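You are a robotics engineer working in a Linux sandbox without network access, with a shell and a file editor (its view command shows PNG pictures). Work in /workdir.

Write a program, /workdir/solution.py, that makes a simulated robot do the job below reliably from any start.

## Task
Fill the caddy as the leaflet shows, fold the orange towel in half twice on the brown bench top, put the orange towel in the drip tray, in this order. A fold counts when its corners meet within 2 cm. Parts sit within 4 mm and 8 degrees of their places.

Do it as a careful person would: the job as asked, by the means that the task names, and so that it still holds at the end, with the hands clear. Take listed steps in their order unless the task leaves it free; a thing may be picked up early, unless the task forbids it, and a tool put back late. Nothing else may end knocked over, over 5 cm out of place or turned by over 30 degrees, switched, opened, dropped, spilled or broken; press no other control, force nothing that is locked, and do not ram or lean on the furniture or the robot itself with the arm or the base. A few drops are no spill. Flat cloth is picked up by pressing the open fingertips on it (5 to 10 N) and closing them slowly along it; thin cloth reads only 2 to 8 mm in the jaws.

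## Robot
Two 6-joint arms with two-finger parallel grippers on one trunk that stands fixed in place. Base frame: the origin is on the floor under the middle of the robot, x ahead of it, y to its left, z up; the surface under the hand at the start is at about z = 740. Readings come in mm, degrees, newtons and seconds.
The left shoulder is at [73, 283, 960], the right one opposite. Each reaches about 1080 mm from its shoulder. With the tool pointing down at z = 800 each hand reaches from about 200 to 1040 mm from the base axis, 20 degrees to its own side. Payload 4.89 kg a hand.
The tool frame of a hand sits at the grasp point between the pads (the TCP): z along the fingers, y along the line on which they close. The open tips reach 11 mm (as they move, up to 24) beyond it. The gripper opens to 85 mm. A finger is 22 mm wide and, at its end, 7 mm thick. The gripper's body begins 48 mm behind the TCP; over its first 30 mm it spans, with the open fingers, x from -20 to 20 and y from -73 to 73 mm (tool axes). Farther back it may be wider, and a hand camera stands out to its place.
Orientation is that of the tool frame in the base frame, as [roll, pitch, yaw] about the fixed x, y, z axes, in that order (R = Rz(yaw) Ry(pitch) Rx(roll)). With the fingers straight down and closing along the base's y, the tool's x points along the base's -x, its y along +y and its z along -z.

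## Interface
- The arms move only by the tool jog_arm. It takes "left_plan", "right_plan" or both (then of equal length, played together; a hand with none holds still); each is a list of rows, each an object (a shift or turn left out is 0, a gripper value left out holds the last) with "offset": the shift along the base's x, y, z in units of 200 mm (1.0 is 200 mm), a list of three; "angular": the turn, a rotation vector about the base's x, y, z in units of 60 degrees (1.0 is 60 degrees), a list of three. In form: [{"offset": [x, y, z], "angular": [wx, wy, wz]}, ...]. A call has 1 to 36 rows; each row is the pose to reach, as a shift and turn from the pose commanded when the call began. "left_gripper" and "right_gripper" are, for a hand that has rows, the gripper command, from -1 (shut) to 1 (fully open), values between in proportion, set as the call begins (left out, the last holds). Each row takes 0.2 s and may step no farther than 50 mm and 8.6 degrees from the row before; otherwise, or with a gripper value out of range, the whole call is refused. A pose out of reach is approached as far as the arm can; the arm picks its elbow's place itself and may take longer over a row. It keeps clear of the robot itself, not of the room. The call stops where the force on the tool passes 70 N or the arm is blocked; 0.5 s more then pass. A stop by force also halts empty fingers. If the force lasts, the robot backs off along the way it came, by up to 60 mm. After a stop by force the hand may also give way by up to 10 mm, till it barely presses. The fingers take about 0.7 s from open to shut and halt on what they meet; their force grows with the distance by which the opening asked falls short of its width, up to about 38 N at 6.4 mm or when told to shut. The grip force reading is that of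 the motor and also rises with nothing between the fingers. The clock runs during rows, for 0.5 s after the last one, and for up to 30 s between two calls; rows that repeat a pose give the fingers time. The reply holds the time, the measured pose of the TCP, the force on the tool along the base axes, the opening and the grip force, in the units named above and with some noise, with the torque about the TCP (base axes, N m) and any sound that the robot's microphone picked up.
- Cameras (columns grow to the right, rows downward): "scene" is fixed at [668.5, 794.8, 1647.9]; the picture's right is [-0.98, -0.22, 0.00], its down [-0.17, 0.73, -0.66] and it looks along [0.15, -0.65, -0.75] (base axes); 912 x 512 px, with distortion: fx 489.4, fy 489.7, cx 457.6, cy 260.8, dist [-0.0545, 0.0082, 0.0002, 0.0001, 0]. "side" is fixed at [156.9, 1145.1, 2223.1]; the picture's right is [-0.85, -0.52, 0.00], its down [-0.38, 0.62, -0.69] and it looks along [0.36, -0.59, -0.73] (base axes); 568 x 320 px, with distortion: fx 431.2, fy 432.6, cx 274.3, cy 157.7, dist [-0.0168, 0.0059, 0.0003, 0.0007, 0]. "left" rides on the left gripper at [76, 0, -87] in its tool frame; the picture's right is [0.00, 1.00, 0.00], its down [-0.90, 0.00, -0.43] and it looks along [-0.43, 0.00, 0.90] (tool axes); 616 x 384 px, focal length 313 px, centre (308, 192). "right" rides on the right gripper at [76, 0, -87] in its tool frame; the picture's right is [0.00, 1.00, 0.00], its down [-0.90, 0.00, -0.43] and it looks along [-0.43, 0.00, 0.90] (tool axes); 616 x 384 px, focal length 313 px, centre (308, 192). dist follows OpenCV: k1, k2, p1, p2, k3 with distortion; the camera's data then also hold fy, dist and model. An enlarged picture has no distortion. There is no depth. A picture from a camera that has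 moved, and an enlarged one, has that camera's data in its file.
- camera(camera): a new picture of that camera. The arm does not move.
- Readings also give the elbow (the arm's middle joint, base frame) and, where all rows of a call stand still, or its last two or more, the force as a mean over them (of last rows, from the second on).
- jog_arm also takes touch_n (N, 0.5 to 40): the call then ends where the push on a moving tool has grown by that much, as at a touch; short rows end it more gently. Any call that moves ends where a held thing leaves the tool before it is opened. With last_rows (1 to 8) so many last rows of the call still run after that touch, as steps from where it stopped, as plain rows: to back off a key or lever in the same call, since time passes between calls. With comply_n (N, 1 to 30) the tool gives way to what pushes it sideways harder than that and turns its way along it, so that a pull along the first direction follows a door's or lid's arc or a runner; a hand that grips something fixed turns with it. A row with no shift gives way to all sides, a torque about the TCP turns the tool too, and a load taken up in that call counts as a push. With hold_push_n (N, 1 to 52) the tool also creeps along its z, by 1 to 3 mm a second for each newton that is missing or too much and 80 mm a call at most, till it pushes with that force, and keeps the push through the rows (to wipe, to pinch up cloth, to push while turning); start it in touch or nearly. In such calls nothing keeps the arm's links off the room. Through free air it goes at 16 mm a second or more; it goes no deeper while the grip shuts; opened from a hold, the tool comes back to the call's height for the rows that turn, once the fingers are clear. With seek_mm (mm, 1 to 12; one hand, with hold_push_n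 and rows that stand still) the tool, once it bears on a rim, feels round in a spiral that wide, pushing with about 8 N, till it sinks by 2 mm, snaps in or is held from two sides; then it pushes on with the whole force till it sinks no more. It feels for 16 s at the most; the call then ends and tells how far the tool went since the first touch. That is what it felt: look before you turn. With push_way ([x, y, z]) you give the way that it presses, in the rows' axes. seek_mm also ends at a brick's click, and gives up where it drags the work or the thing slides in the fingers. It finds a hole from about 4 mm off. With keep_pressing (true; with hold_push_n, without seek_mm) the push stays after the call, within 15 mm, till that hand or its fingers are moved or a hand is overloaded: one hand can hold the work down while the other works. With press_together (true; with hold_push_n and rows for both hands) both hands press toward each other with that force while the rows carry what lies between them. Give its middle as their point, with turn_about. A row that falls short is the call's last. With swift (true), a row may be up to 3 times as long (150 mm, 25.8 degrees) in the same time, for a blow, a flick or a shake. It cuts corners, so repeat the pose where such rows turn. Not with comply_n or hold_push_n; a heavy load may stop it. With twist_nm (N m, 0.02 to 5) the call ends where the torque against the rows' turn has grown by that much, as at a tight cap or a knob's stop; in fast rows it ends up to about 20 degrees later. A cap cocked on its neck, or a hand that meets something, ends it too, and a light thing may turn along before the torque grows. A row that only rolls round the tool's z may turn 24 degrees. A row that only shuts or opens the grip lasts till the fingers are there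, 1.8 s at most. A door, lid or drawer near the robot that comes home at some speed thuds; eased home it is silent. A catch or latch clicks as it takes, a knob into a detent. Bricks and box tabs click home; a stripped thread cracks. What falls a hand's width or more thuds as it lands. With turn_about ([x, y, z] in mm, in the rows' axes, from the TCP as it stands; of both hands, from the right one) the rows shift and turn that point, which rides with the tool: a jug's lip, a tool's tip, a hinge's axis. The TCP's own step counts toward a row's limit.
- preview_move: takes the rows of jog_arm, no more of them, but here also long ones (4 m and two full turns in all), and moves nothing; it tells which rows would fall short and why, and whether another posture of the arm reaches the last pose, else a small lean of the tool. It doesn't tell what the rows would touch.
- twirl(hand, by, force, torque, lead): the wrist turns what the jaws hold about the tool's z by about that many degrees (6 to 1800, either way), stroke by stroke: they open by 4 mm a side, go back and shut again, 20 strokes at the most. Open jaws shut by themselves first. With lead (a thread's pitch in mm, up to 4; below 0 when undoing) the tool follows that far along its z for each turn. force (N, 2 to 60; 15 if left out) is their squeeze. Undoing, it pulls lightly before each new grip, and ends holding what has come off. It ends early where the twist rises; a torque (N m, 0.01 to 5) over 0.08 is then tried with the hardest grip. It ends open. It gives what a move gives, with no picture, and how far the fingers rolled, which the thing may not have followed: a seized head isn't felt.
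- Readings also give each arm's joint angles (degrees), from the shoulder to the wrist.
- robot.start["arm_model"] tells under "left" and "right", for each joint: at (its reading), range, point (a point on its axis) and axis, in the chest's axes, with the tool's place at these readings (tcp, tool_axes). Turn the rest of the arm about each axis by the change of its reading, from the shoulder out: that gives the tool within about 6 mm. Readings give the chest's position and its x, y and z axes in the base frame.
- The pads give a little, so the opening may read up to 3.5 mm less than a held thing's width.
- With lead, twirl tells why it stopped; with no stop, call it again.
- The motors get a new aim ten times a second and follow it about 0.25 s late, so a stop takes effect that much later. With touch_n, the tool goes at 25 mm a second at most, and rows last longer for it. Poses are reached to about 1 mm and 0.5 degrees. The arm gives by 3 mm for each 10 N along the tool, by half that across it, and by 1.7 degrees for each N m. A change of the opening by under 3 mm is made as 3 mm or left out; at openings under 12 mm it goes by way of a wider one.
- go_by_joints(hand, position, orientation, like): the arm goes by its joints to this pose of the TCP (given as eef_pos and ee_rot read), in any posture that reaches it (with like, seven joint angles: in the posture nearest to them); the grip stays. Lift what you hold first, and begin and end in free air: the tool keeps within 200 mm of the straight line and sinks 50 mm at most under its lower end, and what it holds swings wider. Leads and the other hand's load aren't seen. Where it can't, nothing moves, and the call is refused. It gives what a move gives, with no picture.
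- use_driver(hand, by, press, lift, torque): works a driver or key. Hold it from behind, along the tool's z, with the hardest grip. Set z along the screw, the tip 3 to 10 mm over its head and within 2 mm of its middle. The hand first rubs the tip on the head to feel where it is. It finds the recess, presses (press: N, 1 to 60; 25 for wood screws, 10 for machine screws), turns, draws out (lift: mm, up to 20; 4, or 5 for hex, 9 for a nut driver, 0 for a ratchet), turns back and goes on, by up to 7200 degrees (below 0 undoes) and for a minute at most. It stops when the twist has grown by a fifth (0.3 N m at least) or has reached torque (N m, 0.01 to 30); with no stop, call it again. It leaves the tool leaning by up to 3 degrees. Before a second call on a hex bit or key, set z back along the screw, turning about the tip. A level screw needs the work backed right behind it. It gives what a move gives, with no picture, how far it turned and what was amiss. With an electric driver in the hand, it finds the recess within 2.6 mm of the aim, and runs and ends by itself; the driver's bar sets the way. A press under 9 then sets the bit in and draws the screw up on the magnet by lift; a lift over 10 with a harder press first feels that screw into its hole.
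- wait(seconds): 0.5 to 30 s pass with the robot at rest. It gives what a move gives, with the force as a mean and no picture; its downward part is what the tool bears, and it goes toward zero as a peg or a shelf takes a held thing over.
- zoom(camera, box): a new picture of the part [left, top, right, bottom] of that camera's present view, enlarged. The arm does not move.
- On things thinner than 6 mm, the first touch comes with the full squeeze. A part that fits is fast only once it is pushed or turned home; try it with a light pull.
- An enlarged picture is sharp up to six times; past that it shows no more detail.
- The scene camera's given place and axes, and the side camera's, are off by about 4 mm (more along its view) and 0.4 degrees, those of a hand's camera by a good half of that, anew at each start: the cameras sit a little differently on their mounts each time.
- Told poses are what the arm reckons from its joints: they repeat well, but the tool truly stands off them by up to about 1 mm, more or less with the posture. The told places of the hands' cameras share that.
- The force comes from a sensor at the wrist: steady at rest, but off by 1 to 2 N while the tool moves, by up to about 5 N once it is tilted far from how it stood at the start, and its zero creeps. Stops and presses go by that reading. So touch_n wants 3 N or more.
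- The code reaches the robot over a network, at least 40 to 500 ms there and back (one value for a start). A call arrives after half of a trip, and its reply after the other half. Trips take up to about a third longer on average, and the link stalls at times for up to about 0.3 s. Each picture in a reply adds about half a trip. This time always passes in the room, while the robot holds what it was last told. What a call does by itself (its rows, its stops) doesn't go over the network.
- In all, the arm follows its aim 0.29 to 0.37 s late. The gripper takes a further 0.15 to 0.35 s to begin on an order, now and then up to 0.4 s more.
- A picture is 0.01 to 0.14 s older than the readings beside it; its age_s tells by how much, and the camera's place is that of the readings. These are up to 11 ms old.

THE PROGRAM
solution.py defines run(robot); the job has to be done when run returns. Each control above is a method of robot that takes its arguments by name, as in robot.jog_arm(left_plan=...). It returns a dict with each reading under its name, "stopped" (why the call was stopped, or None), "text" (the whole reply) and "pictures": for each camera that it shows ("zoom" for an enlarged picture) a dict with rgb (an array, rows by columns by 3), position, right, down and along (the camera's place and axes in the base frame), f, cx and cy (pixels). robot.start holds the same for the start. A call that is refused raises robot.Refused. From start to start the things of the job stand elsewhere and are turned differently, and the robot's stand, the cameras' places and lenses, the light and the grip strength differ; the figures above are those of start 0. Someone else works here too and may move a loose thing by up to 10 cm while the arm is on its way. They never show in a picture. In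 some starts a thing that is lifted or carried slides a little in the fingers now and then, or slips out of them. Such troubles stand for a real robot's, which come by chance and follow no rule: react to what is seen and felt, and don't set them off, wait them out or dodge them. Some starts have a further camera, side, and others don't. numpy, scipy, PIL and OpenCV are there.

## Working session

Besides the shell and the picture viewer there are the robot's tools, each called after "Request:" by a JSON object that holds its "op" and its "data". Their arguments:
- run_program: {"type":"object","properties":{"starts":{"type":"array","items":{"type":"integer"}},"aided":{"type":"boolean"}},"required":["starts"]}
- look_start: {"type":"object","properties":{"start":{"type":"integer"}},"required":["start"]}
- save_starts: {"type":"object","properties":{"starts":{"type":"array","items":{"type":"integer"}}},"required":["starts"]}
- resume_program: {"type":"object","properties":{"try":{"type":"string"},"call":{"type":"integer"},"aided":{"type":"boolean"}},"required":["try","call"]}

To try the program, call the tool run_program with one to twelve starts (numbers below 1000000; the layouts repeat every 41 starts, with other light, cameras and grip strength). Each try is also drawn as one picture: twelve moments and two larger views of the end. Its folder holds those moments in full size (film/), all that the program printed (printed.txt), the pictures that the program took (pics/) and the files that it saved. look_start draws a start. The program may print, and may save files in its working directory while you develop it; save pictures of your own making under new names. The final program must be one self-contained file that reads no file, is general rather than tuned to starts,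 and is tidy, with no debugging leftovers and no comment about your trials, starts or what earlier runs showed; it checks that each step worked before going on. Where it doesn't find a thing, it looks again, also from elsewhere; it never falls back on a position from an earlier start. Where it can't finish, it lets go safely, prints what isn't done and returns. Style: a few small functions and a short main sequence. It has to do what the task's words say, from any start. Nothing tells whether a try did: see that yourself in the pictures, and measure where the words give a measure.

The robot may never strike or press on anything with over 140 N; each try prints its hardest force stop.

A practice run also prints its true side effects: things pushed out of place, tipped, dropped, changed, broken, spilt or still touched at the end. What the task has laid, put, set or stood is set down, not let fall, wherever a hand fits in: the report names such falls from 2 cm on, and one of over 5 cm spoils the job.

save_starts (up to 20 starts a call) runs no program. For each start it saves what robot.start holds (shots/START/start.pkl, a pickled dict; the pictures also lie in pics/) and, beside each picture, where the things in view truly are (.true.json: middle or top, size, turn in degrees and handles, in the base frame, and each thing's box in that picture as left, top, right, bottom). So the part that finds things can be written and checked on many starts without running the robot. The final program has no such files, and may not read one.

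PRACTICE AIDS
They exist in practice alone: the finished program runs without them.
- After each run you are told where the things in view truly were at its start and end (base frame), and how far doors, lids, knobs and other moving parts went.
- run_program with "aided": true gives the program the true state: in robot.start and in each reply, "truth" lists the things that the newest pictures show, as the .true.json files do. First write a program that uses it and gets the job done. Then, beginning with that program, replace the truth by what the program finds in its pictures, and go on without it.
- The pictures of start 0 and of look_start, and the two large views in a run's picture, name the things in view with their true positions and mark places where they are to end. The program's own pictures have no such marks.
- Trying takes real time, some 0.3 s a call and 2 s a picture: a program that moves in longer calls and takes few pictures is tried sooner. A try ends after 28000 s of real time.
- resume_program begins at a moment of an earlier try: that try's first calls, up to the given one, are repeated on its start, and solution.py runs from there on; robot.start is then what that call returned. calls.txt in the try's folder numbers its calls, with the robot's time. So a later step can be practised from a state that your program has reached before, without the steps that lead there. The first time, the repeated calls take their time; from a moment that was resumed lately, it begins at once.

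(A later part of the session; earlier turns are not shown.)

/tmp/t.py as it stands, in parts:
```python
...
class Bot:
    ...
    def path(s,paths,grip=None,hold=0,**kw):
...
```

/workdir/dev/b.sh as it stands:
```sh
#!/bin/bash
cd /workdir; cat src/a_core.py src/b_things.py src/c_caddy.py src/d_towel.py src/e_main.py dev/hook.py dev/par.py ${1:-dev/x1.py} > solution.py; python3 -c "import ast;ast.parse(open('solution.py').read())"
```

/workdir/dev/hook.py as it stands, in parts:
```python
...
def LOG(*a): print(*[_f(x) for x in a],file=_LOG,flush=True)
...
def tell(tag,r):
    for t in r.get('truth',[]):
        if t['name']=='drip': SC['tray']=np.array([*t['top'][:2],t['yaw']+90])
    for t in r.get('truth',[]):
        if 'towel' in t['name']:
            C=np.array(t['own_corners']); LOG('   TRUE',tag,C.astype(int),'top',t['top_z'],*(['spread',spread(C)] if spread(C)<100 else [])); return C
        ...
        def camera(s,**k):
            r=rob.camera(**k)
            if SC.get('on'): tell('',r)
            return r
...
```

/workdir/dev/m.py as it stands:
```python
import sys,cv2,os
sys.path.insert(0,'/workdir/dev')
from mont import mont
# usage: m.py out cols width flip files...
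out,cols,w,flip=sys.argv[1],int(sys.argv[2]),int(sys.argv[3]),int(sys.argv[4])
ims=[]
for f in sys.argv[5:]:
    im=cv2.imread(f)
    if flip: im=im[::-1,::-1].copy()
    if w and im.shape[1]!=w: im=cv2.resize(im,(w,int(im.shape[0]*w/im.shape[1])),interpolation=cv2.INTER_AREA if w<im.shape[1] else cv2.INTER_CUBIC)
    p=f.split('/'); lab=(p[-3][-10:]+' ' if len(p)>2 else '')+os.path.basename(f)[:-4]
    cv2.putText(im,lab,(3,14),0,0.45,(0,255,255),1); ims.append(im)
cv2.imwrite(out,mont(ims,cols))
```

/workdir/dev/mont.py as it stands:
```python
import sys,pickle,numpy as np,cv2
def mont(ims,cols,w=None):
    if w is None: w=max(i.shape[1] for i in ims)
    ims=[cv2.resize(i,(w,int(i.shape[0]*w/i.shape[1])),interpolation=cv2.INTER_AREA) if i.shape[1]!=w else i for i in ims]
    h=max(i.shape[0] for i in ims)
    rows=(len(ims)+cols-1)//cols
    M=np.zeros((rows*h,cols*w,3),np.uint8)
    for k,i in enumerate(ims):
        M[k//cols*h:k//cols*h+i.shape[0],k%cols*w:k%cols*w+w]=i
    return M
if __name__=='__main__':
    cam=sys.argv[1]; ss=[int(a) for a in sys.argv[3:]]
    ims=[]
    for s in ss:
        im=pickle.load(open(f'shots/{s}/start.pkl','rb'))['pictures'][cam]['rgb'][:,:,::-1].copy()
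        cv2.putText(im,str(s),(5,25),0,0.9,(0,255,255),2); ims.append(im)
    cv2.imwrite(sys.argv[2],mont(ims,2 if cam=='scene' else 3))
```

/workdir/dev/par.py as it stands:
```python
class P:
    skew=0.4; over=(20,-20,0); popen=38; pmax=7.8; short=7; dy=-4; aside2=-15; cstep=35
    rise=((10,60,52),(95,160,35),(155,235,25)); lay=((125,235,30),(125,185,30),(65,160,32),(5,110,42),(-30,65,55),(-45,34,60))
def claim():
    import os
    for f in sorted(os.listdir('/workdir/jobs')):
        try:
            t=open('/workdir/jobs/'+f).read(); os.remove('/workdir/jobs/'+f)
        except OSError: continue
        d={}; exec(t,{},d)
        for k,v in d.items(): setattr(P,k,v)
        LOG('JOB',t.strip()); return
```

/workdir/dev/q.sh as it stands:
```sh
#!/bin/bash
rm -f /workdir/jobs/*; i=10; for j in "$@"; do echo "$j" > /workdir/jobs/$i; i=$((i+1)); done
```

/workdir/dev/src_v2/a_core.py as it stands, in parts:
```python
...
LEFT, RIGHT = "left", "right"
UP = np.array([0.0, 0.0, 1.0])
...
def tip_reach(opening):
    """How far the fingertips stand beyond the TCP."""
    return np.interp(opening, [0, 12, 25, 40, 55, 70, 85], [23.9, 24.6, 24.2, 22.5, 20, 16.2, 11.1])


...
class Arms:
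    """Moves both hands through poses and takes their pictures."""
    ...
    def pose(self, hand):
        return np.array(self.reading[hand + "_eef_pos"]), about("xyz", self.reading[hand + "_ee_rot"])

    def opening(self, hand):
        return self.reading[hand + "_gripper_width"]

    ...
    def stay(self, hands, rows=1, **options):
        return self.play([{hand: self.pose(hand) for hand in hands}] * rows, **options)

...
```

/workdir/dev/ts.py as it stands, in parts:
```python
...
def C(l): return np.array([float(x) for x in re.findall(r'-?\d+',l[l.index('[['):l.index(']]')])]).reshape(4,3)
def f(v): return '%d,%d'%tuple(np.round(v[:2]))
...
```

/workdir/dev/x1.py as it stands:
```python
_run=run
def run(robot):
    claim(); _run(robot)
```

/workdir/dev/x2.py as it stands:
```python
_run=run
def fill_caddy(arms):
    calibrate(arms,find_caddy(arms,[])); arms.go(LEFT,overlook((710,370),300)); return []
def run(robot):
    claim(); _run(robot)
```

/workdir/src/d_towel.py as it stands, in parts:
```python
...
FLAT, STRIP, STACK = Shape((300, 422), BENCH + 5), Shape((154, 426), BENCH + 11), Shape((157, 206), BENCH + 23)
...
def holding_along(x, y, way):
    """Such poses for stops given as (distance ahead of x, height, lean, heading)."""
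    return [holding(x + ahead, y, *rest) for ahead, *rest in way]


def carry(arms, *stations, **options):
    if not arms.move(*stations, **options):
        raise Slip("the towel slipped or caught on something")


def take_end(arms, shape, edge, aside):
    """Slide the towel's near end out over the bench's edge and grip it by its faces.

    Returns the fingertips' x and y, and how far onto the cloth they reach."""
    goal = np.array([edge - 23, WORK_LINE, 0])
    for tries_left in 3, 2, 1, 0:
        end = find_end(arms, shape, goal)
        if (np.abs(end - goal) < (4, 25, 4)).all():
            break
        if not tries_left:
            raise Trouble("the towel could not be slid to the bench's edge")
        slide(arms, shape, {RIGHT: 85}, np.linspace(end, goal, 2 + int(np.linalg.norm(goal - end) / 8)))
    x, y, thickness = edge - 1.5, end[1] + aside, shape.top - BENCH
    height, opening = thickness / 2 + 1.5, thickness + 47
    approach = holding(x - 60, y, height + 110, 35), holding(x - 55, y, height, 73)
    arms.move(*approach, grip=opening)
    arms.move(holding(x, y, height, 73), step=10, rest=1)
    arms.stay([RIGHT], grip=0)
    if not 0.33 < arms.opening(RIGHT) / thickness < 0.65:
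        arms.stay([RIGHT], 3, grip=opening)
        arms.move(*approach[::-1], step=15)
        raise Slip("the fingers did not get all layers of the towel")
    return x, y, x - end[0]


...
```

Request:
{"op": "resume_program", "data": {"try": "105_start173", "call": 52, "aided": true}}

```text
start 173: the program ran to its end; ended at 144 s after 20 calls; force stops 0; side effects: wj towel is still touched; picture: runs/108_start173/film.png
truly, at the start (base frame, mm): mains filter middle [967.0, 231.0, 767.0], turned -54.0 degrees; grease tub middle [878.0, 500.0, 759.0], turned -78.0 degrees; blanking cap middle [834.0, 274.0, 750.0], turned -89.0 degrees; door catch middle [921.0, 302.0, 754.0], turned -110.0 degrees; sealed bearing middle [857.0, 334.0, 747.0], turned -85.0 degrees; thermostat middle [954.0, 514.0, 755.0], turned -97.0 degrees; tape reel middle [948.0, 384.0, 748.0], turned -107.0 degrees; motor brush middle [835.0, 410.0, 754.0], turned -71.0 degrees; orange towel middle [805.0, -15.0, 744.0], its own corners [[671.0, -225.0, 743.0], [944.0, -225.0, 743.0], [953.0, 192.0, 743.0], [657.0, 194.0, 744.0]], 99% lying open; brown bench top top [960.0, 0.0, 740.0], turned -90.0 degrees; drip top [820.0, -398.0, 744.0], turned -79.0 degrees; spares caddy middle [710.0, 370.0, 748.0], turned -90.0 degrees; drip tray middle [820.0, -398.0, 752.0], turned -79.0 degrees
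truly, at the end (base frame, mm): mains filter middle [967.0, 231.0, 767.0], turned -54.0 degrees; grease tub middle [878.0, 500.0, 759.0], turned -78.0 degrees; blanking cap middle [834.0, 274.0, 750.0], turned -89.0 degrees; door catch middle [921.0, 302.0, 754.0], turned -110.0 degrees; sealed bearing middle [857.0, 334.0, 747.0], turned -85.0 degrees; thermostat middle [954.0, 514.0, 755.0], turned -97.0 degrees; tape reel middle [948.0, 384.0, 748.0], turned -107.0 degrees; motor brush middle [835.0, 410.0, 754.0], turned -71.0 degrees; orange towel middle [540.0, -62.0, 987.0], its own corners [[553.0, -126.0, 777.0], [543.0, -126.0, 778.0], [529.0, -127.0, 1194.0], [543.0, -132.0, 1194.0]], 6% lying open; brown bench top top [960.0, 0.0, 740.0], turned -90.0 degrees; drip top [820.0, -398.0, 744.0], turned -79.0 degrees; spares caddy middle [710.0, 370.0, 748.0], turned -90.0 degrees
```

```bash
cd /workdir; cat runs/107_start177/log.txt runs/108_start173/log.txt; python3 dev/m.py v/a.png 3 560 0 $(ls runs/107_start177/pics/*_left.png | tail -3) $(ls runs/108_start173/pics/*_left.png | tail -3)
```

```text
584 -61
   TRUE lying [[976 -131 749] [975 -130 743] [561 -128 741] [562 -130 747]] top 760
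   TRUE [0 60 50] [[969 -131 749] [969 -130 743] [558 -123 788] [559 -127 793]] top 817
   TRUE [-25 210 20] [[834 -136 749] [833 -134 743] [520 -114 948] [523 -120 952]] top 971
   TRUE [-35 310 10 5] [[712 -132 749] [711 -131 743] [514 -117 1057] [532 -129 1060]] top 1070
   TRUE [-41 370 4 8] [[603 -126 749] [601 -125 743] [520 -123 1121] [531 -130 1121]] top 1130 spread 83
   TRUE [-45 408 0 10] [[537 -129 748] [509 -128 746] [523 -124 1161] [531 -129 1161]] top 1167 spread 28
   TRUE [-45 434 0 10] [[544 -129 775] [536 -120 771] [521 -124 1187] [532 -130 1188]] top 1194 spread 24
   TRUE a [[555 -129 775] [545 -119 770] [520 -124 1187] [531 -131 1188]] top 1194 spread 35
   TRUE b [[554 -127 775] [545 -118 770] [520 -124 1187] [532 -130 1188]] top 1194 spread 34
   TRUE c [[553 -128 775] [544 -118 770] [520 -124 1187] [532 -130 1188]] top 1194 spread 33
585 -62
   TRUE lying [[977 -133 749] [977 -134 743] [560 -128 742] [561 -131 748]] top 760
   TRUE [0 60 50] [[966 -135 749] [965 -135 743] [554 -123 789] [557 -127 793]] top 817
   TRUE [-25 210 20] [[832 -139 749] [831 -139 743] [520 -116 954] [525 -122 956]] top 973
   TRUE [-35 310 10 5] [[703 -136 749] [702 -137 743] [516 -120 1062] [526 -128 1064]] top 1073
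   TRUE [-41 370 4 8] [[589 -129 749] [585 -129 743] [522 -124 1127] [537 -132 1128]] top 1133 spread 67
   TRUE [-45 408 0 10] [[539 -129 749] [530 -123 749] [530 -128 1166] [555 -131 1166]] top 1170 spread 26
   TRUE [-45 434 0 10] [[563 -124 777] [548 -125 778] [528 -127 1194] [543 -132 1194]] top 1198 spread 35
   TRUE a [[554 -126 777] [544 -127 778] [529 -127 1194] [543 -132 1194]] top 1198 spread 25
   TRUE b [[553 -127 777] [543 -127 778] [528 -127 1194] [543 -132 1194]] top 1198 spread 25
   TRUE c [[553 -126 777] [543 -126 778] [528 -127 1194] [543 -132 1194]] top 1198 spread 25
```

View /workdir/v/a.png

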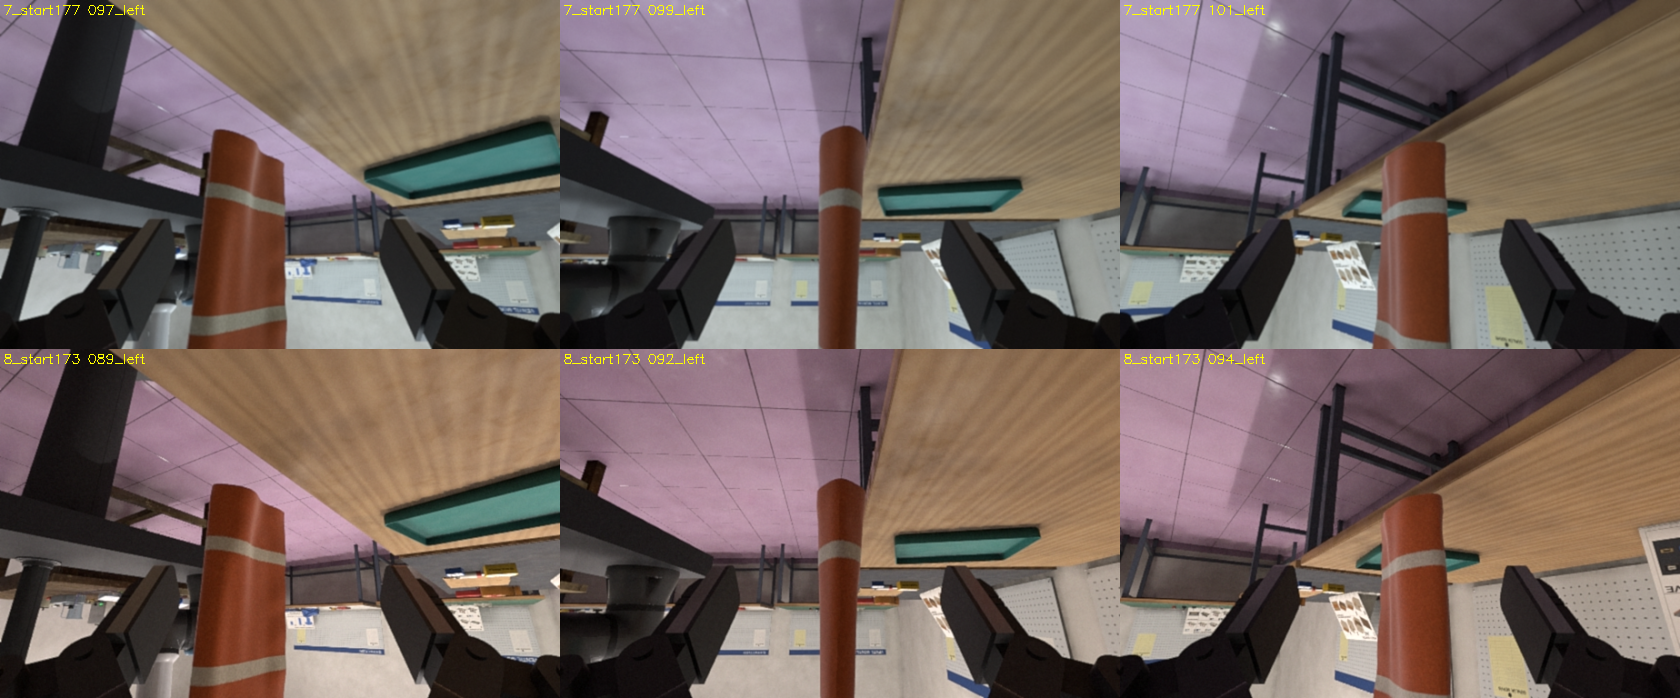

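```bash
cd /workdir; cat > dev/td.py <<'F'
import sys,glob,re,numpy as np,os
exec(open('/workdir/dev/ts.py').read().split('for N in Ns')[0])
R=[]
for N in Ns:
  for d in sorted(glob.glob(f'runs/{N}_*'),key=lambda d:int(d.split('start')[1])):
    if not os.path.exists(d+'/log.txt'): continue
    L=open(d+'/log.txt').read().split('\n')
    try:
        edge=float([l for l in L if l.startswith('edge')][0].split()[1]); i=[k for k,l in enumerate(L) if l.startswith('lower')][0]
        g=max(k for k in range(i) if L[k].startswith('grip')); e=max(k for k in range(i) if L[k].startswith('end'))
        c=C(L[e-1]); end=[float(x) for x in re.findall(r'-?\d+\.?\d*',L[e])]; lo=C(L[i-1])
        job=([l[4:] for l in L if l.startswith('JOB')]+[''])[0]
        R.append((np.linalg.norm((lo[1]-lo[0])[:2]),'%s %s edge %.0f depth %.1f seen %.1f side %.0f yaw %.1f grip %s c3-c2 %s  c1-c0 %s low x %.0f'%(d[5:],job,edge,edge-1.5-c[2:,0].mean(),edge-1.5-end[0],end[1]-5-c[2:,1].mean(),end[2],L[g][5:],f(c[3]-c[2]),f(lo[1]-lo[0]),lo[1][0]-edge)))
    except Exception as x: print(d,x)
for r in sorted(R): print(r[1])
F
python3 dev/td.py 100 104 105
```

```text
100_start165  edge 586 depth 20.0 seen 18.5 side 70 yaw -0.8 grip 5.1 c3-c2 1,-2  c1-c0 -2,0 low x 34
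100_start151  edge 586 depth 19.5 seen 18.5 side 68 yaw 0.2 grip 5.2 c3-c2 2,-3  c1-c0 -2,-1 low x 35
104_start170  edge 587 depth 20.5 seen 19.5 side 68 yaw -1.2 grip 5.6 c3-c2 2,-4  c1-c0 -2,-1 low x 33
104_start173  edge 586 depth 22.0 seen 21.5 side 70 yaw -1.4 grip 5.6 c3-c2 1,-3  c1-c0 -2,1 low x 36
100_start152  edge 586 depth 17.5 seen 18.5 side 71 yaw 0.8 grip 4.3 c3-c2 0,-2  c1-c0 -2,2 low x 32
100_start164  edge 589 depth 26.0 seen 21.5 side 69 yaw -0.4 grip 5.2 c3-c2 1,-4  c1-c0 -2,2 low x 35
104_start166  edge 585 depth 20.0 seen 19.5 side 68 yaw -0.8 grip 5.8 c3-c2 1,-4  c1-c0 -2,2 low x 37
104_start172  edge 585 depth 20.0 seen 19.5 side 70 yaw -0.8 grip 5.2 c3-c2 1,-2  c1-c0 -2,2 low x 35
100_start148  edge 587 depth 19.5 seen 20.5 side 70 yaw 0.0 grip 5.4 c3-c2 0,-3  c1-c0 -3,1 low x 34
100_start150  edge 588 depth 21.5 seen 19.5 side 70 yaw -0.8 grip 5.7 c3-c2 2,-4  c1-c0 -3,1 low x 34
104_start167  edge 588 depth 22.0 seen 18.5 side 67 yaw -1.3 grip 5.5 c3-c2 1,-4  c1-c0 -3,1 low x 34
104_start171  edge 589 depth 20.5 seen 18.5 side 68 yaw -0.6 grip 5.1 c3-c2 0,-3  c1-c0 -3,1 low x 33
104_start168  edge 586 depth 19.5 seen 19.5 side 70 yaw 0.0 grip 5.6 c3-c2 2,-3  c1-c0 -2,3 low x 34
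104_start169  edge 586 depth 19.0 seen 18.5 side 70 yaw 0.0 grip 5.2 c3-c2 1,-3  c1-c0 -3,2 low x 33
104_start174  edge 586 depth 22.5 seen 19.5 side 70 yaw -1.7 grip 5.3 c3-c2 0,-3  c1-c0 -3,3 low x 34
105_start164 nudges=[(8,12,3),(14,12,3),(7,15,3,True)] edge 588 depth 26.5 seen 21.5 side 68 yaw -0.5 grip 5.2 c3-c2 0,-4  c1-c0 -3,3 low x 36
105_start173 nudges=[(11,20,6),(17,20,6)] edge 586 depth 21.5 seen 23.5 side 70 yaw -0.6 grip 5.6 c3-c2 0,-2  c1-c0 -3,3 low x 33
100_start147  edge 586 depth 19.5 seen 19.5 side 70 yaw -0.2 grip 5.2 c3-c2 0,-2  c1-c0 -3,4 low x 34
105_start135 nudges=[(8,12,3),(14,12,3),(7,15,3,True)] edge 585 depth 20.0 seen 21.5 side 69 yaw -0.2 grip 5.1 c3-c2 1,-2  c1-c0 -3,4 low x 31
104_start175  edge 588 depth 20.0 seen 17.5 side 70 yaw -0.8 grip 5.6 c3-c2 -1,-2  c1-c0 -4,4 low x 34
105_start176 nudges=[(11,6,2),(17,6,2)] edge 586 depth 22.0 seen 20.5 side 70 yaw -0.4 grip 5.2 c3-c2 1,-3  c1-c0 -3,5 low x 33
104_start176  edge 586 depth 30.5 seen 22.5 side 66 yaw -0.5 grip 5.2 c3-c2 -2,-3  c1-c0 -2,7 low x 37
100_start149  edge 587 depth 19.0 seen 18.5 side 68 yaw 0.0 grip 5.5 c3-c2 1,-3  c1-c0 -6,8 low x 33
104_start177  edge 585 depth 19.0 seen 18.5 side 70 yaw -0.6 grip 4.8 c3-c2 1,-3  c1-c0 -6,8 low x 35
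100_start135  edge 585 depth 19.0 seen 20.5 side 69 yaw 0.2 grip 4.8 c3-c2 1,-2  c1-c0 -8,8 low x 29
100_start139  edge 587 depth 21.0 seen 17.5 side 70 yaw -1.7 grip 5.1 c3-c2 -1,-3  c1-c0 -8,8 low x 32
105_start139 nudges=[(11,20,6),(17,20,6)] edge 587 depth 21.0 seen 19.5 side 70 yaw -1.7 grip 5.1 c3-c2 -1,-2  c1-c0 -9,9 low x 29
105_start177 nudges=[(11,6,2),(17,6,2)] edge 585 depth 18.5 seen 20.5 side 70 yaw 0.0 grip 4.8 c3-c2 0,-1  c1-c0 -10,9 low x 29
```

```bash
cd /workdir; cat > dev/x9.py <<'F'
def run(robot):
    claim(); arms=Arms(robot); p,R=arms.pose(RIGHT); x,y,_=p+R.apply(UP)*tip_reach(0); free=426-20.5
    arms.stay([RIGHT], grip=P.g); o=[arms.opening(RIGHT),arms.reading['right_grip_force']]
    rise = [(0, 60, 50), (-25, 210, 20), (-45, free + 3, 0, 10)]
    lower = [(-45, 205, 0, 10)]
    trail = [(15, 195, 0, 10), (155, 200, 0, 3), (free - 84, 185, 8)]
    for way in rise, lower, trail:
        carry(arms, *holding_along(x, y, way), step=25, rest=3); o.append(arms.opening(RIGHT))
    C=tell('',robot.camera(camera='scene')); print('g',P.g,o,'c1-c0',(C[1]-C[0]).round(),'c0',C[0],'c2',C[2],'c3',C[3])
F
dev/b.sh dev/x9.py; dev/q.sh g=0 g=4 g=7 g=0 g=4 g=7
```

```text
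(no output)
```

Request:
{"op": "resume_program", "data": {"try": "105_start177", "call": 57, "aided": true}}

```text
start 177: the program ran to its end; ended at 137 s after 5 calls; force stops 0; side effects: wj towel is still touched; picture: runs/109_start177/film.png
truly, at the start (base frame, mm): mains filter middle [913.0, 262.0, 767.0], turned -87.0 degrees; grease tub middle [871.0, 525.0, 759.0], turned -106.0 degrees; blanking cap middle [848.0, 233.0, 750.0], turned -74.0 degrees; door catch middle [902.0, 346.0, 754.0], turned -75.0 degrees; sealed bearing middle [841.0, 348.0, 747.0], turned -82.0 degrees; thermostat middle [955.0, 501.0, 755.0], turned -69.0 degrees; tape reel middle [971.0, 369.0, 748.0], turned -74.0 degrees; motor brush middle [867.0, 439.0, 754.0], turned -102.0 degrees; orange towel middle [805.0, -15.0, 744.0], its own corners [[671.0, -225.0, 743.0], [944.0, -225.0, 743.0], [953.0, 192.0, 743.0], [657.0, 194.0, 744.0]], 99% lying open; brown bench top top [960.0, 0.0, 740.0], turned -90.0 degrees; drip top [783.0, -401.0, 744.0], turned -78.0 degrees; spares caddy middle [710.0, 370.0, 748.0], turned -90.0 degrees; drip tray middle [783.0, -401.0, 752.0], turned -78.0 degrees
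truly, at the end (base frame, mm): mains filter middle [913.0, 262.0, 767.0], turned -87.0 degrees; grease tub middle [871.0, 525.0, 759.0], turned -106.0 degrees; blanking cap middle [848.0, 233.0, 750.0], turned -74.0 degrees; door catch middle [902.0, 346.0, 754.0], turned -75.0 degrees; sealed bearing middle [841.0, 348.0, 747.0], turned -82.0 degrees; thermostat middle [955.0, 501.0, 755.0], turned -69.0 degrees; tape reel middle [971.0, 369.0, 748.0], turned -74.0 degrees; motor brush middle [867.0, 439.0, 754.0], turned -102.0 degrees; orange towel middle [797.0, -59.0, 797.0], its own corners [[623.0, -136.0, 743.0], [613.0, -127.0, 748.0], [875.0, -120.0, 936.0], [900.0, -130.0, 935.0]], 37% lying open; brown bench top top [960.0, 0.0, 740.0], turned -90.0 degrees; drip top [783.0, -401.0, 744.0], turned -78.0 degrees; drip tray middle [783.0, -401.0, 752.0], turned -78.0 degrees; spares caddy middle [710.0, 370.0, 748.0], turned -90.0 degrees
g 0 [4.8, 39.2, 4.4, 4.4, 4.4] c1-c0 [-10.   9.   5.] c0 [ 623. -136.  743.] c2 [ 876. -120.  936.] c3 [ 899. -130.  935.]
```

Request:
{"op": "resume_program", "data": {"try": "105_start177", "call": 57, "aided": true}}

```text
start 177: the program ran to its end; ended at 137 s after 5 calls; force stops 0; side effects: wj towel is still touched; picture: runs/110_start177/film.png
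truly, at the start (base frame, mm): mains filter middle [913.0, 262.0, 767.0], turned -87.0 degrees; grease tub middle [871.0, 525.0, 759.0], turned -106.0 degrees; blanking cap middle [848.0, 233.0, 750.0], turned -74.0 degrees; door catch middle [902.0, 346.0, 754.0], turned -75.0 degrees; sealed bearing middle [841.0, 348.0, 747.0], turned -82.0 degrees; thermostat middle [955.0, 501.0, 755.0], turned -69.0 degrees; tape reel middle [971.0, 369.0, 748.0], turned -74.0 degrees; motor brush middle [867.0, 439.0, 754.0], turned -102.0 degrees; orange towel middle [805.0, -15.0, 744.0], its own corners [[671.0, -225.0, 743.0], [944.0, -225.0, 743.0], [953.0, 192.0, 743.0], [657.0, 194.0, 744.0]], 99% lying open; brown bench top top [960.0, 0.0, 740.0], turned -90.0 degrees; drip top [783.0, -401.0, 744.0], turned -78.0 degrees; spares caddy middle [710.0, 370.0, 748.0], turned -90.0 degrees; drip tray middle [783.0, -401.0, 752.0], turned -78.0 degrees
truly, at the end (base frame, mm): mains filter middle [913.0, 262.0, 767.0], turned -87.0 degrees; grease tub middle [871.0, 525.0, 759.0], turned -106.0 degrees; blanking cap middle [848.0, 233.0, 750.0], turned -74.0 degrees; door catch middle [902.0, 346.0, 754.0], turned -75.0 degrees; sealed bearing middle [841.0, 348.0, 747.0], turned -82.0 degrees; thermostat middle [955.0, 501.0, 755.0], turned -69.0 degrees; tape reel middle [971.0, 369.0, 748.0], turned -74.0 degrees; motor brush middle [867.0, 439.0, 754.0], turned -102.0 degrees; orange towel middle [800.0, -60.0, 796.0], its own corners [[625.0, -135.0, 743.0], [620.0, -131.0, 749.0], [880.0, -123.0, 937.0], [899.0, -131.0, 935.0]], 36% lying open; brown bench top top [960.0, 0.0, 740.0], turned -90.0 degrees; drip top [783.0, -401.0, 744.0], turned -78.0 degrees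; drip tray middle [783.0, -401.0, 752.0], turned -78.0 degrees; spares caddy middle [710.0, 370.0, 748.0], turned -90.0 degrees
g 4 [6.0, 12.0, 5.6, 5.6, 5.6] c1-c0 [-5.  4.  6.] c0 [ 625. -135.  743.] c2 [ 880. -123.  937.] c3 [ 901. -131.  935.]
```

Request:
{"op": "resume_program", "data": {"try": "105_start177", "call": 57, "aided": true}}

```text
start 177: the program crashed; ended at 128 s after 2 calls; force stops 0; side effects: none; picture: runs/111_start177/film.png
truly, at the start (base frame, mm): mains filter middle [913.0, 262.0, 767.0], turned -87.0 degrees; grease tub middle [871.0, 525.0, 759.0], turned -106.0 degrees; blanking cap middle [848.0, 233.0, 750.0], turned -74.0 degrees; door catch middle [902.0, 346.0, 754.0], turned -75.0 degrees; sealed bearing middle [841.0, 348.0, 747.0], turned -82.0 degrees; thermostat middle [955.0, 501.0, 755.0], turned -69.0 degrees; tape reel middle [971.0, 369.0, 748.0], turned -74.0 degrees; motor brush middle [867.0, 439.0, 754.0], turned -102.0 degrees; orange towel middle [805.0, -15.0, 744.0], its own corners [[671.0, -225.0, 743.0], [944.0, -225.0, 743.0], [953.0, 192.0, 743.0], [657.0, 194.0, 744.0]], 99% lying open; brown bench top top [960.0, 0.0, 740.0], turned -90.0 degrees; drip top [783.0, -401.0, 744.0], turned -78.0 degrees; spares caddy middle [710.0, 370.0, 748.0], turned -90.0 degrees; drip tray middle [783.0, -401.0, 752.0], turned -78.0 degrees
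truly, at the end (base frame, mm): mains filter middle [913.0, 262.0, 767.0], turned -87.0 degrees; grease tub middle [871.0, 525.0, 759.0], turned -106.0 degrees; blanking cap middle [848.0, 233.0, 750.0], turned -74.0 degrees; door catch middle [902.0, 346.0, 754.0], turned -75.0 degrees; sealed bearing middle [841.0, 348.0, 747.0], turned -82.0 degrees; thermostat middle [955.0, 501.0, 755.0], turned -69.0 degrees; tape reel middle [971.0, 369.0, 748.0], turned -74.0 degrees; motor brush middle [867.0, 439.0, 754.0], turned -102.0 degrees; orange towel middle [640.0, -60.0, 685.0], its own corners [[766.0, -134.0, 749.0], [766.0, -133.0, 743.0], [648.0, -128.0, 530.0], [619.0, -135.0, 538.0]], 25% lying open; brown bench top top [960.0, 0.0, 740.0], turned -90.0 degrees; drip top [783.0, -401.0, 744.0], turned -78.0 degrees; spares caddy middle [710.0, 370.0, 748.0], turned -90.0 degrees
Traceback (most recent call last):
  File "solution.py", line 1084, in run
    carry(arms, *holding_along(x, y, way), step=25, rest=3); o.append(arms.opening(RIGHT))
    ~~~~~^^^^^^^^^^^^^^^^^^^^^^^^^^^^^^^^^^^^^^^^^^^^^^^^^^
  File "solution.py", line 794, in carry
    raise Slip("the towel slipped or caught on something")
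<run_path>.Slip: the towel slipped or caught on something
```

Request:
{"op": "resume_program", "data": {"try": "105_start139", "call": 59, "aided": true}}

```text
start 139: the program crashed; ended at 173 s after 4 calls; force stops 0; side effects: wj towel is still touched; picture: runs/112_start139/film.png
truly, at the start (base frame, mm): mains filter middle [899.0, 216.0, 767.0], turned -72.0 degrees; grease tub middle [847.0, 492.0, 759.0], turned -71.0 degrees; blanking cap middle [876.0, 280.0, 750.0], turned -80.0 degrees; door catch middle [1008.0, 267.0, 754.0], turned -76.0 degrees; sealed bearing middle [852.0, 347.0, 747.0], turned -70.0 degrees; thermostat middle [1008.0, 364.0, 755.0], turned -81.0 degrees; tape reel middle [916.0, 422.0, 748.0], turned -90.0 degrees; motor brush middle [952.0, 325.0, 754.0], turned -100.0 degrees; orange towel middle [805.0, -15.0, 744.0], its own corners [[671.0, -225.0, 743.0], [944.0, -225.0, 743.0], [953.0, 192.0, 743.0], [657.0, 194.0, 744.0]], 99% lying open; brown bench top top [960.0, 0.0, 740.0], turned -90.0 degrees; drip top [824.0, -403.0, 744.0], turned -107.0 degrees; spares caddy middle [710.0, 370.0, 748.0], turned -90.0 degrees
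truly, at the end (base frame, mm): mains filter middle [899.0, 216.0, 767.0], turned -72.0 degrees; grease tub middle [847.0, 492.0, 759.0], turned -71.0 degrees; blanking cap middle [876.0, 280.0, 750.0], turned -80.0 degrees; door catch middle [1008.0, 267.0, 754.0], turned -76.0 degrees; sealed bearing middle [852.0, 347.0, 747.0], turned -70.0 degrees; thermostat middle [1008.0, 364.0, 755.0], turned -81.0 degrees; tape reel middle [916.0, 422.0, 748.0], turned -90.0 degrees; motor brush middle [952.0, 325.0, 754.0], turned -100.0 degrees; orange towel middle [802.0, -64.0, 798.0], its own corners [[629.0, -146.0, 743.0], [625.0, -140.0, 749.0], [890.0, -123.0, 935.0], [910.0, -131.0, 937.0]], 37% lying open; brown bench top top [960.0, 0.0, 740.0], turned -90.0 degrees; drip tray middle [824.0, -403.0, 752.0], turned -107.0 degrees; spares caddy middle [710.0, 370.0, 748.0], turned -90.0 degrees
Traceback (most recent call last):
  File "solution.py", line 1084, in run
    carry(arms, *holding_along(x, y, way), step=25, rest=3); o.append(arms.opening(RIGHT))
    ~~~~~^^^^^^^^^^^^^^^^^^^^^^^^^^^^^^^^^^^^^^^^^^^^^^^^^^
  File "solution.py", line 794, in carry
    raise Slip("the towel slipped or caught on something")
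<run_path>.Slip: the towel slipped or caught on something
```

Request:
{"op": "resume_program", "data": {"try": "105_start139", "call": 59, "aided": true}}

```text
start 139: the program crashed; ended at 173 s after 4 calls; force stops 0; side effects: wj towel is still touched; picture: runs/113_start139/film.png
truly, at the start (base frame, mm): mains filter middle [899.0, 216.0, 767.0], turned -72.0 degrees; grease tub middle [847.0, 492.0, 759.0], turned -71.0 degrees; blanking cap middle [876.0, 280.0, 750.0], turned -80.0 degrees; door catch middle [1008.0, 267.0, 754.0], turned -76.0 degrees; sealed bearing middle [852.0, 347.0, 747.0], turned -70.0 degrees; thermostat middle [1008.0, 364.0, 755.0], turned -81.0 degrees; tape reel middle [916.0, 422.0, 748.0], turned -90.0 degrees; motor brush middle [952.0, 325.0, 754.0], turned -100.0 degrees; orange towel middle [805.0, -15.0, 744.0], its own corners [[671.0, -225.0, 743.0], [944.0, -225.0, 743.0], [953.0, 192.0, 743.0], [657.0, 194.0, 744.0]], 99% lying open; brown bench top top [960.0, 0.0, 740.0], turned -90.0 degrees; drip top [824.0, -403.0, 744.0], turned -107.0 degrees; spares caddy middle [710.0, 370.0, 748.0], turned -90.0 degrees
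truly, at the end (base frame, mm): mains filter middle [899.0, 216.0, 767.0], turned -72.0 degrees; grease tub middle [847.0, 492.0, 759.0], turned -71.0 degrees; blanking cap middle [876.0, 280.0, 750.0], turned -80.0 degrees; door catch middle [1008.0, 267.0, 754.0], turned -76.0 degrees; sealed bearing middle [852.0, 347.0, 747.0], turned -70.0 degrees; thermostat middle [1008.0, 364.0, 755.0], turned -81.0 degrees; tape reel middle [916.0, 422.0, 748.0], turned -90.0 degrees; motor brush middle [952.0, 325.0, 754.0], turned -100.0 degrees; orange towel middle [804.0, -63.0, 796.0], its own corners [[629.0, -141.0, 743.0], [627.0, -137.0, 749.0], [897.0, -124.0, 938.0], [917.0, -130.0, 935.0]], 36% lying open; brown bench top top [960.0, 0.0, 740.0], turned -90.0 degrees; drip top [824.0, -403.0, 744.0], turned -107.0 degrees; drip tray middle [824.0, -403.0, 752.0], turned -107.0 degrees; spares caddy middle [710.0, 370.0, 748.0], turned -90.0 degrees
Traceback (most recent call last):
  File "solution.py", line 1084, in run
    carry(arms, *holding_along(x, y, way), step=25, rest=3); o.append(arms.opening(RIGHT))
    ~~~~~^^^^^^^^^^^^^^^^^^^^^^^^^^^^^^^^^^^^^^^^^^^^^^^^^^
  File "solution.py", line 794, in carry
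    raise Slip("the towel slipped or caught on something")
<run_path>.Slip: the towel slipped or caught on something
```

Request:
{"op": "resume_program", "data": {"try": "105_start139", "call": 59, "aided": true}}

```text
start 139: the program crashed; ended at 173 s after 4 calls; force stops 0; side effects: wj towel is still touched; picture: runs/114_start139/film.png
truly, at the start (base frame, mm): mains filter middle [899.0, 216.0, 767.0], turned -72.0 degrees; grease tub middle [847.0, 492.0, 759.0], turned -71.0 degrees; blanking cap middle [876.0, 280.0, 750.0], turned -80.0 degrees; door catch middle [1008.0, 267.0, 754.0], turned -76.0 degrees; sealed bearing middle [852.0, 347.0, 747.0], turned -70.0 degrees; thermostat middle [1008.0, 364.0, 755.0], turned -81.0 degrees; tape reel middle [916.0, 422.0, 748.0], turned -90.0 degrees; motor brush middle [952.0, 325.0, 754.0], turned -100.0 degrees; orange towel middle [805.0, -15.0, 744.0], its own corners [[671.0, -225.0, 743.0], [944.0, -225.0, 743.0], [953.0, 192.0, 743.0], [657.0, 194.0, 744.0]], 99% lying open; brown bench top top [960.0, 0.0, 740.0], turned -90.0 degrees; drip top [824.0, -403.0, 744.0], turned -107.0 degrees; spares caddy middle [710.0, 370.0, 748.0], turned -90.0 degrees
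truly, at the end (base frame, mm): mains filter middle [899.0, 216.0, 767.0], turned -72.0 degrees; grease tub middle [847.0, 492.0, 759.0], turned -71.0 degrees; blanking cap middle [876.0, 280.0, 750.0], turned -80.0 degrees; door catch middle [1008.0, 267.0, 754.0], turned -76.0 degrees; sealed bearing middle [852.0, 347.0, 747.0], turned -70.0 degrees; thermostat middle [1008.0, 364.0, 755.0], turned -81.0 degrees; tape reel middle [916.0, 422.0, 748.0], turned -90.0 degrees; motor brush middle [952.0, 325.0, 754.0], turned -100.0 degrees; orange towel middle [801.0, -63.0, 797.0], its own corners [[628.0, -144.0, 743.0], [625.0, -137.0, 749.0], [896.0, -124.0, 936.0], [913.0, -130.0, 936.0]], 36% lying open; brown bench top top [960.0, 0.0, 740.0], turned -90.0 degrees; drip top [824.0, -403.0, 744.0], turned -107.0 degrees; drip tray middle [824.0, -403.0, 752.0], turned -107.0 degrees; spares caddy middle [710.0, 370.0, 748.0], turned -90.0 degrees
Traceback (most recent call last):
  File "solution.py", line 1084, in run
    carry(arms, *holding_along(x, y, way), step=25, rest=3); o.append(arms.opening(RIGHT))
    ~~~~~^^^^^^^^^^^^^^^^^^^^^^^^^^^^^^^^^^^^^^^^^^^^^^^^^^
  File "solution.py", line 794, in carry
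    raise Slip("the towel slipped or caught on something")
<run_path>.Slip: the towel slipped or caught on something
```

```bash
cd /workdir; for n in 111 112 113 114; do cat runs/${n}_*/log.txt; cat runs/${n}_*/calls.txt | tail -6; done; grep -n '#' runs/105_start139/log.txt; sed -n 14,32p runs/105_start139/log.txt | cut -c1-150
```

```text
JOB g=7
    # 128 stopped in row 16 (right hand): the held thing left the tool; the commanded pose is now the measured one
54 116.0 s jog_arm
55 116.1 s zoom
56 120.1 s jog_arm
57 122.2 s jog_arm
58 123.9 s jog_arm
59 127.6 s jog_arm
JOB g=0
grip 4.8
    # 172 right hand out of reach, approached as far as the arm can: row 15 (row 15: joint 3 at its end (1 is at the shoulder); short by 17.0 mm and 1.0 degrees)
58 155.5 s jog_arm
59 157.6 s jog_arm
60 159.3 s jog_arm
61 164.9 s jog_arm
62 168.4 s jog_arm
63 172.4 s jog_arm
JOB g=4
    # 173 right hand out of reach, approached as far as the arm can: row 15 (row 15: joint 3 at its end (1 is at the shoulder); short by 16.0 mm and 1.0 degrees)
58 155.5 s jog_arm
59 157.6 s jog_arm
60 159.9 s jog_arm
61 165.5 s jog_arm
62 169.0 s jog_arm
63 173.2 s jog_arm
JOB g=7
    # 173 right hand out of reach, approached as far as the arm can: row 15 (row 15: joint 3 at its end (1 is at the shoulder); short by 17.0 mm and 1.0 degrees)
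58 155.5 s jog_arm
59 157.6 s jog_arm
60 159.5 s jog_arm
61 165.1 s jog_arm
62 168.5 s jog_arm
63 172.6 s jog_arm
   TRUE  [[600 -218 749] [601 -218 743] [602 198 744] [599 198 750]] top 779
towel STRIP [[602 -220] [746 -232] [725 197] [598 199]] [669 -18.0 0.51] [150 435] 0.92
@turned
   TRUE  [[975 -140 749] [975 -139 743] [565 -125 738] [564 -127 745]] top 752
towel STRIP [[572 -126] [978 -138] [982 15.5] [571 22]] [775 -59 -1.2] [413 159] 0.95
   TRUE  [[975 -140 749] [975 -139 743] [565 -125 738] [564 -127 745]] top 752
end [566 -51 -1.7]
grip 5.1
   TRUE  [[625 -133 743] [616 -124 748] [873 -112 935] [902 -127 935]] top 943
lower [616 -52 1.3]
@fold2
   TRUE  [[625 -133 743] [616 -125 748] [614 -120 754] [615 -131 760]] top 772 spread 17.0
towel STACK [[616 -132] [807 -133] [803 33] [616 27]] [708 -49 -0.97] [201 169] 0.89
   TRUE  [[625 -133 743] [616 -125 748] [614 -120 754] [615 -131 760]] top 772 spread 17.0
tray [825 -405 -16.7] [-1.2 2.2 -0.27]
   TRUE  [[625 -133 743] [616 -125 748] [614 -120 754] [615 -131 760]] top 772 spread 17.0
towel STACK [[616 -132] [807 -134] [802 33] [617 27]] [708 -50 -0.72] [201 170] 0.89
   TRUE  [[625 -133 743] [616 -125 748] [614 -120 754] [615 -131 760]] top 772 spread 17.0
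end [613 -56 2.1]
```

```bash
cd /workdir; python3 - <<'F'
s=open('src/d_towel.py').read()
s=s.replace('''    arms.stay([RIGHT], grip=0)
    if not 0.33 < arms.opening(RIGHT) / thickness < 0.65:''','''    arms.stay([RIGHT], grip=P.g1 if shape is STRIP else P.g2)
    LOG('grip', '%.1f/%.0fN' % (arms.opening(RIGHT), arms.reading['right_grip_force']))
    if not 0.33 < arms.opening(RIGHT) / thickness < 0.75:''')
open('src/d_towel.py','w').write(s)
s=open('dev/par.py').read().replace('skew=0.4;','g1=4; g2=8; skew=0.4;'); open('dev/par.py','w').write(s)
F
dev/b.sh dev/x2.py; dev/q.sh "g2=8" "g2=8" "g2=8" "g2=8" "g2=10;g1=4.5" "g2=10;g1=4.5" "g2=10;g1=4.5" "g2=10;g1=4.5"
```

```text
(no output)
```

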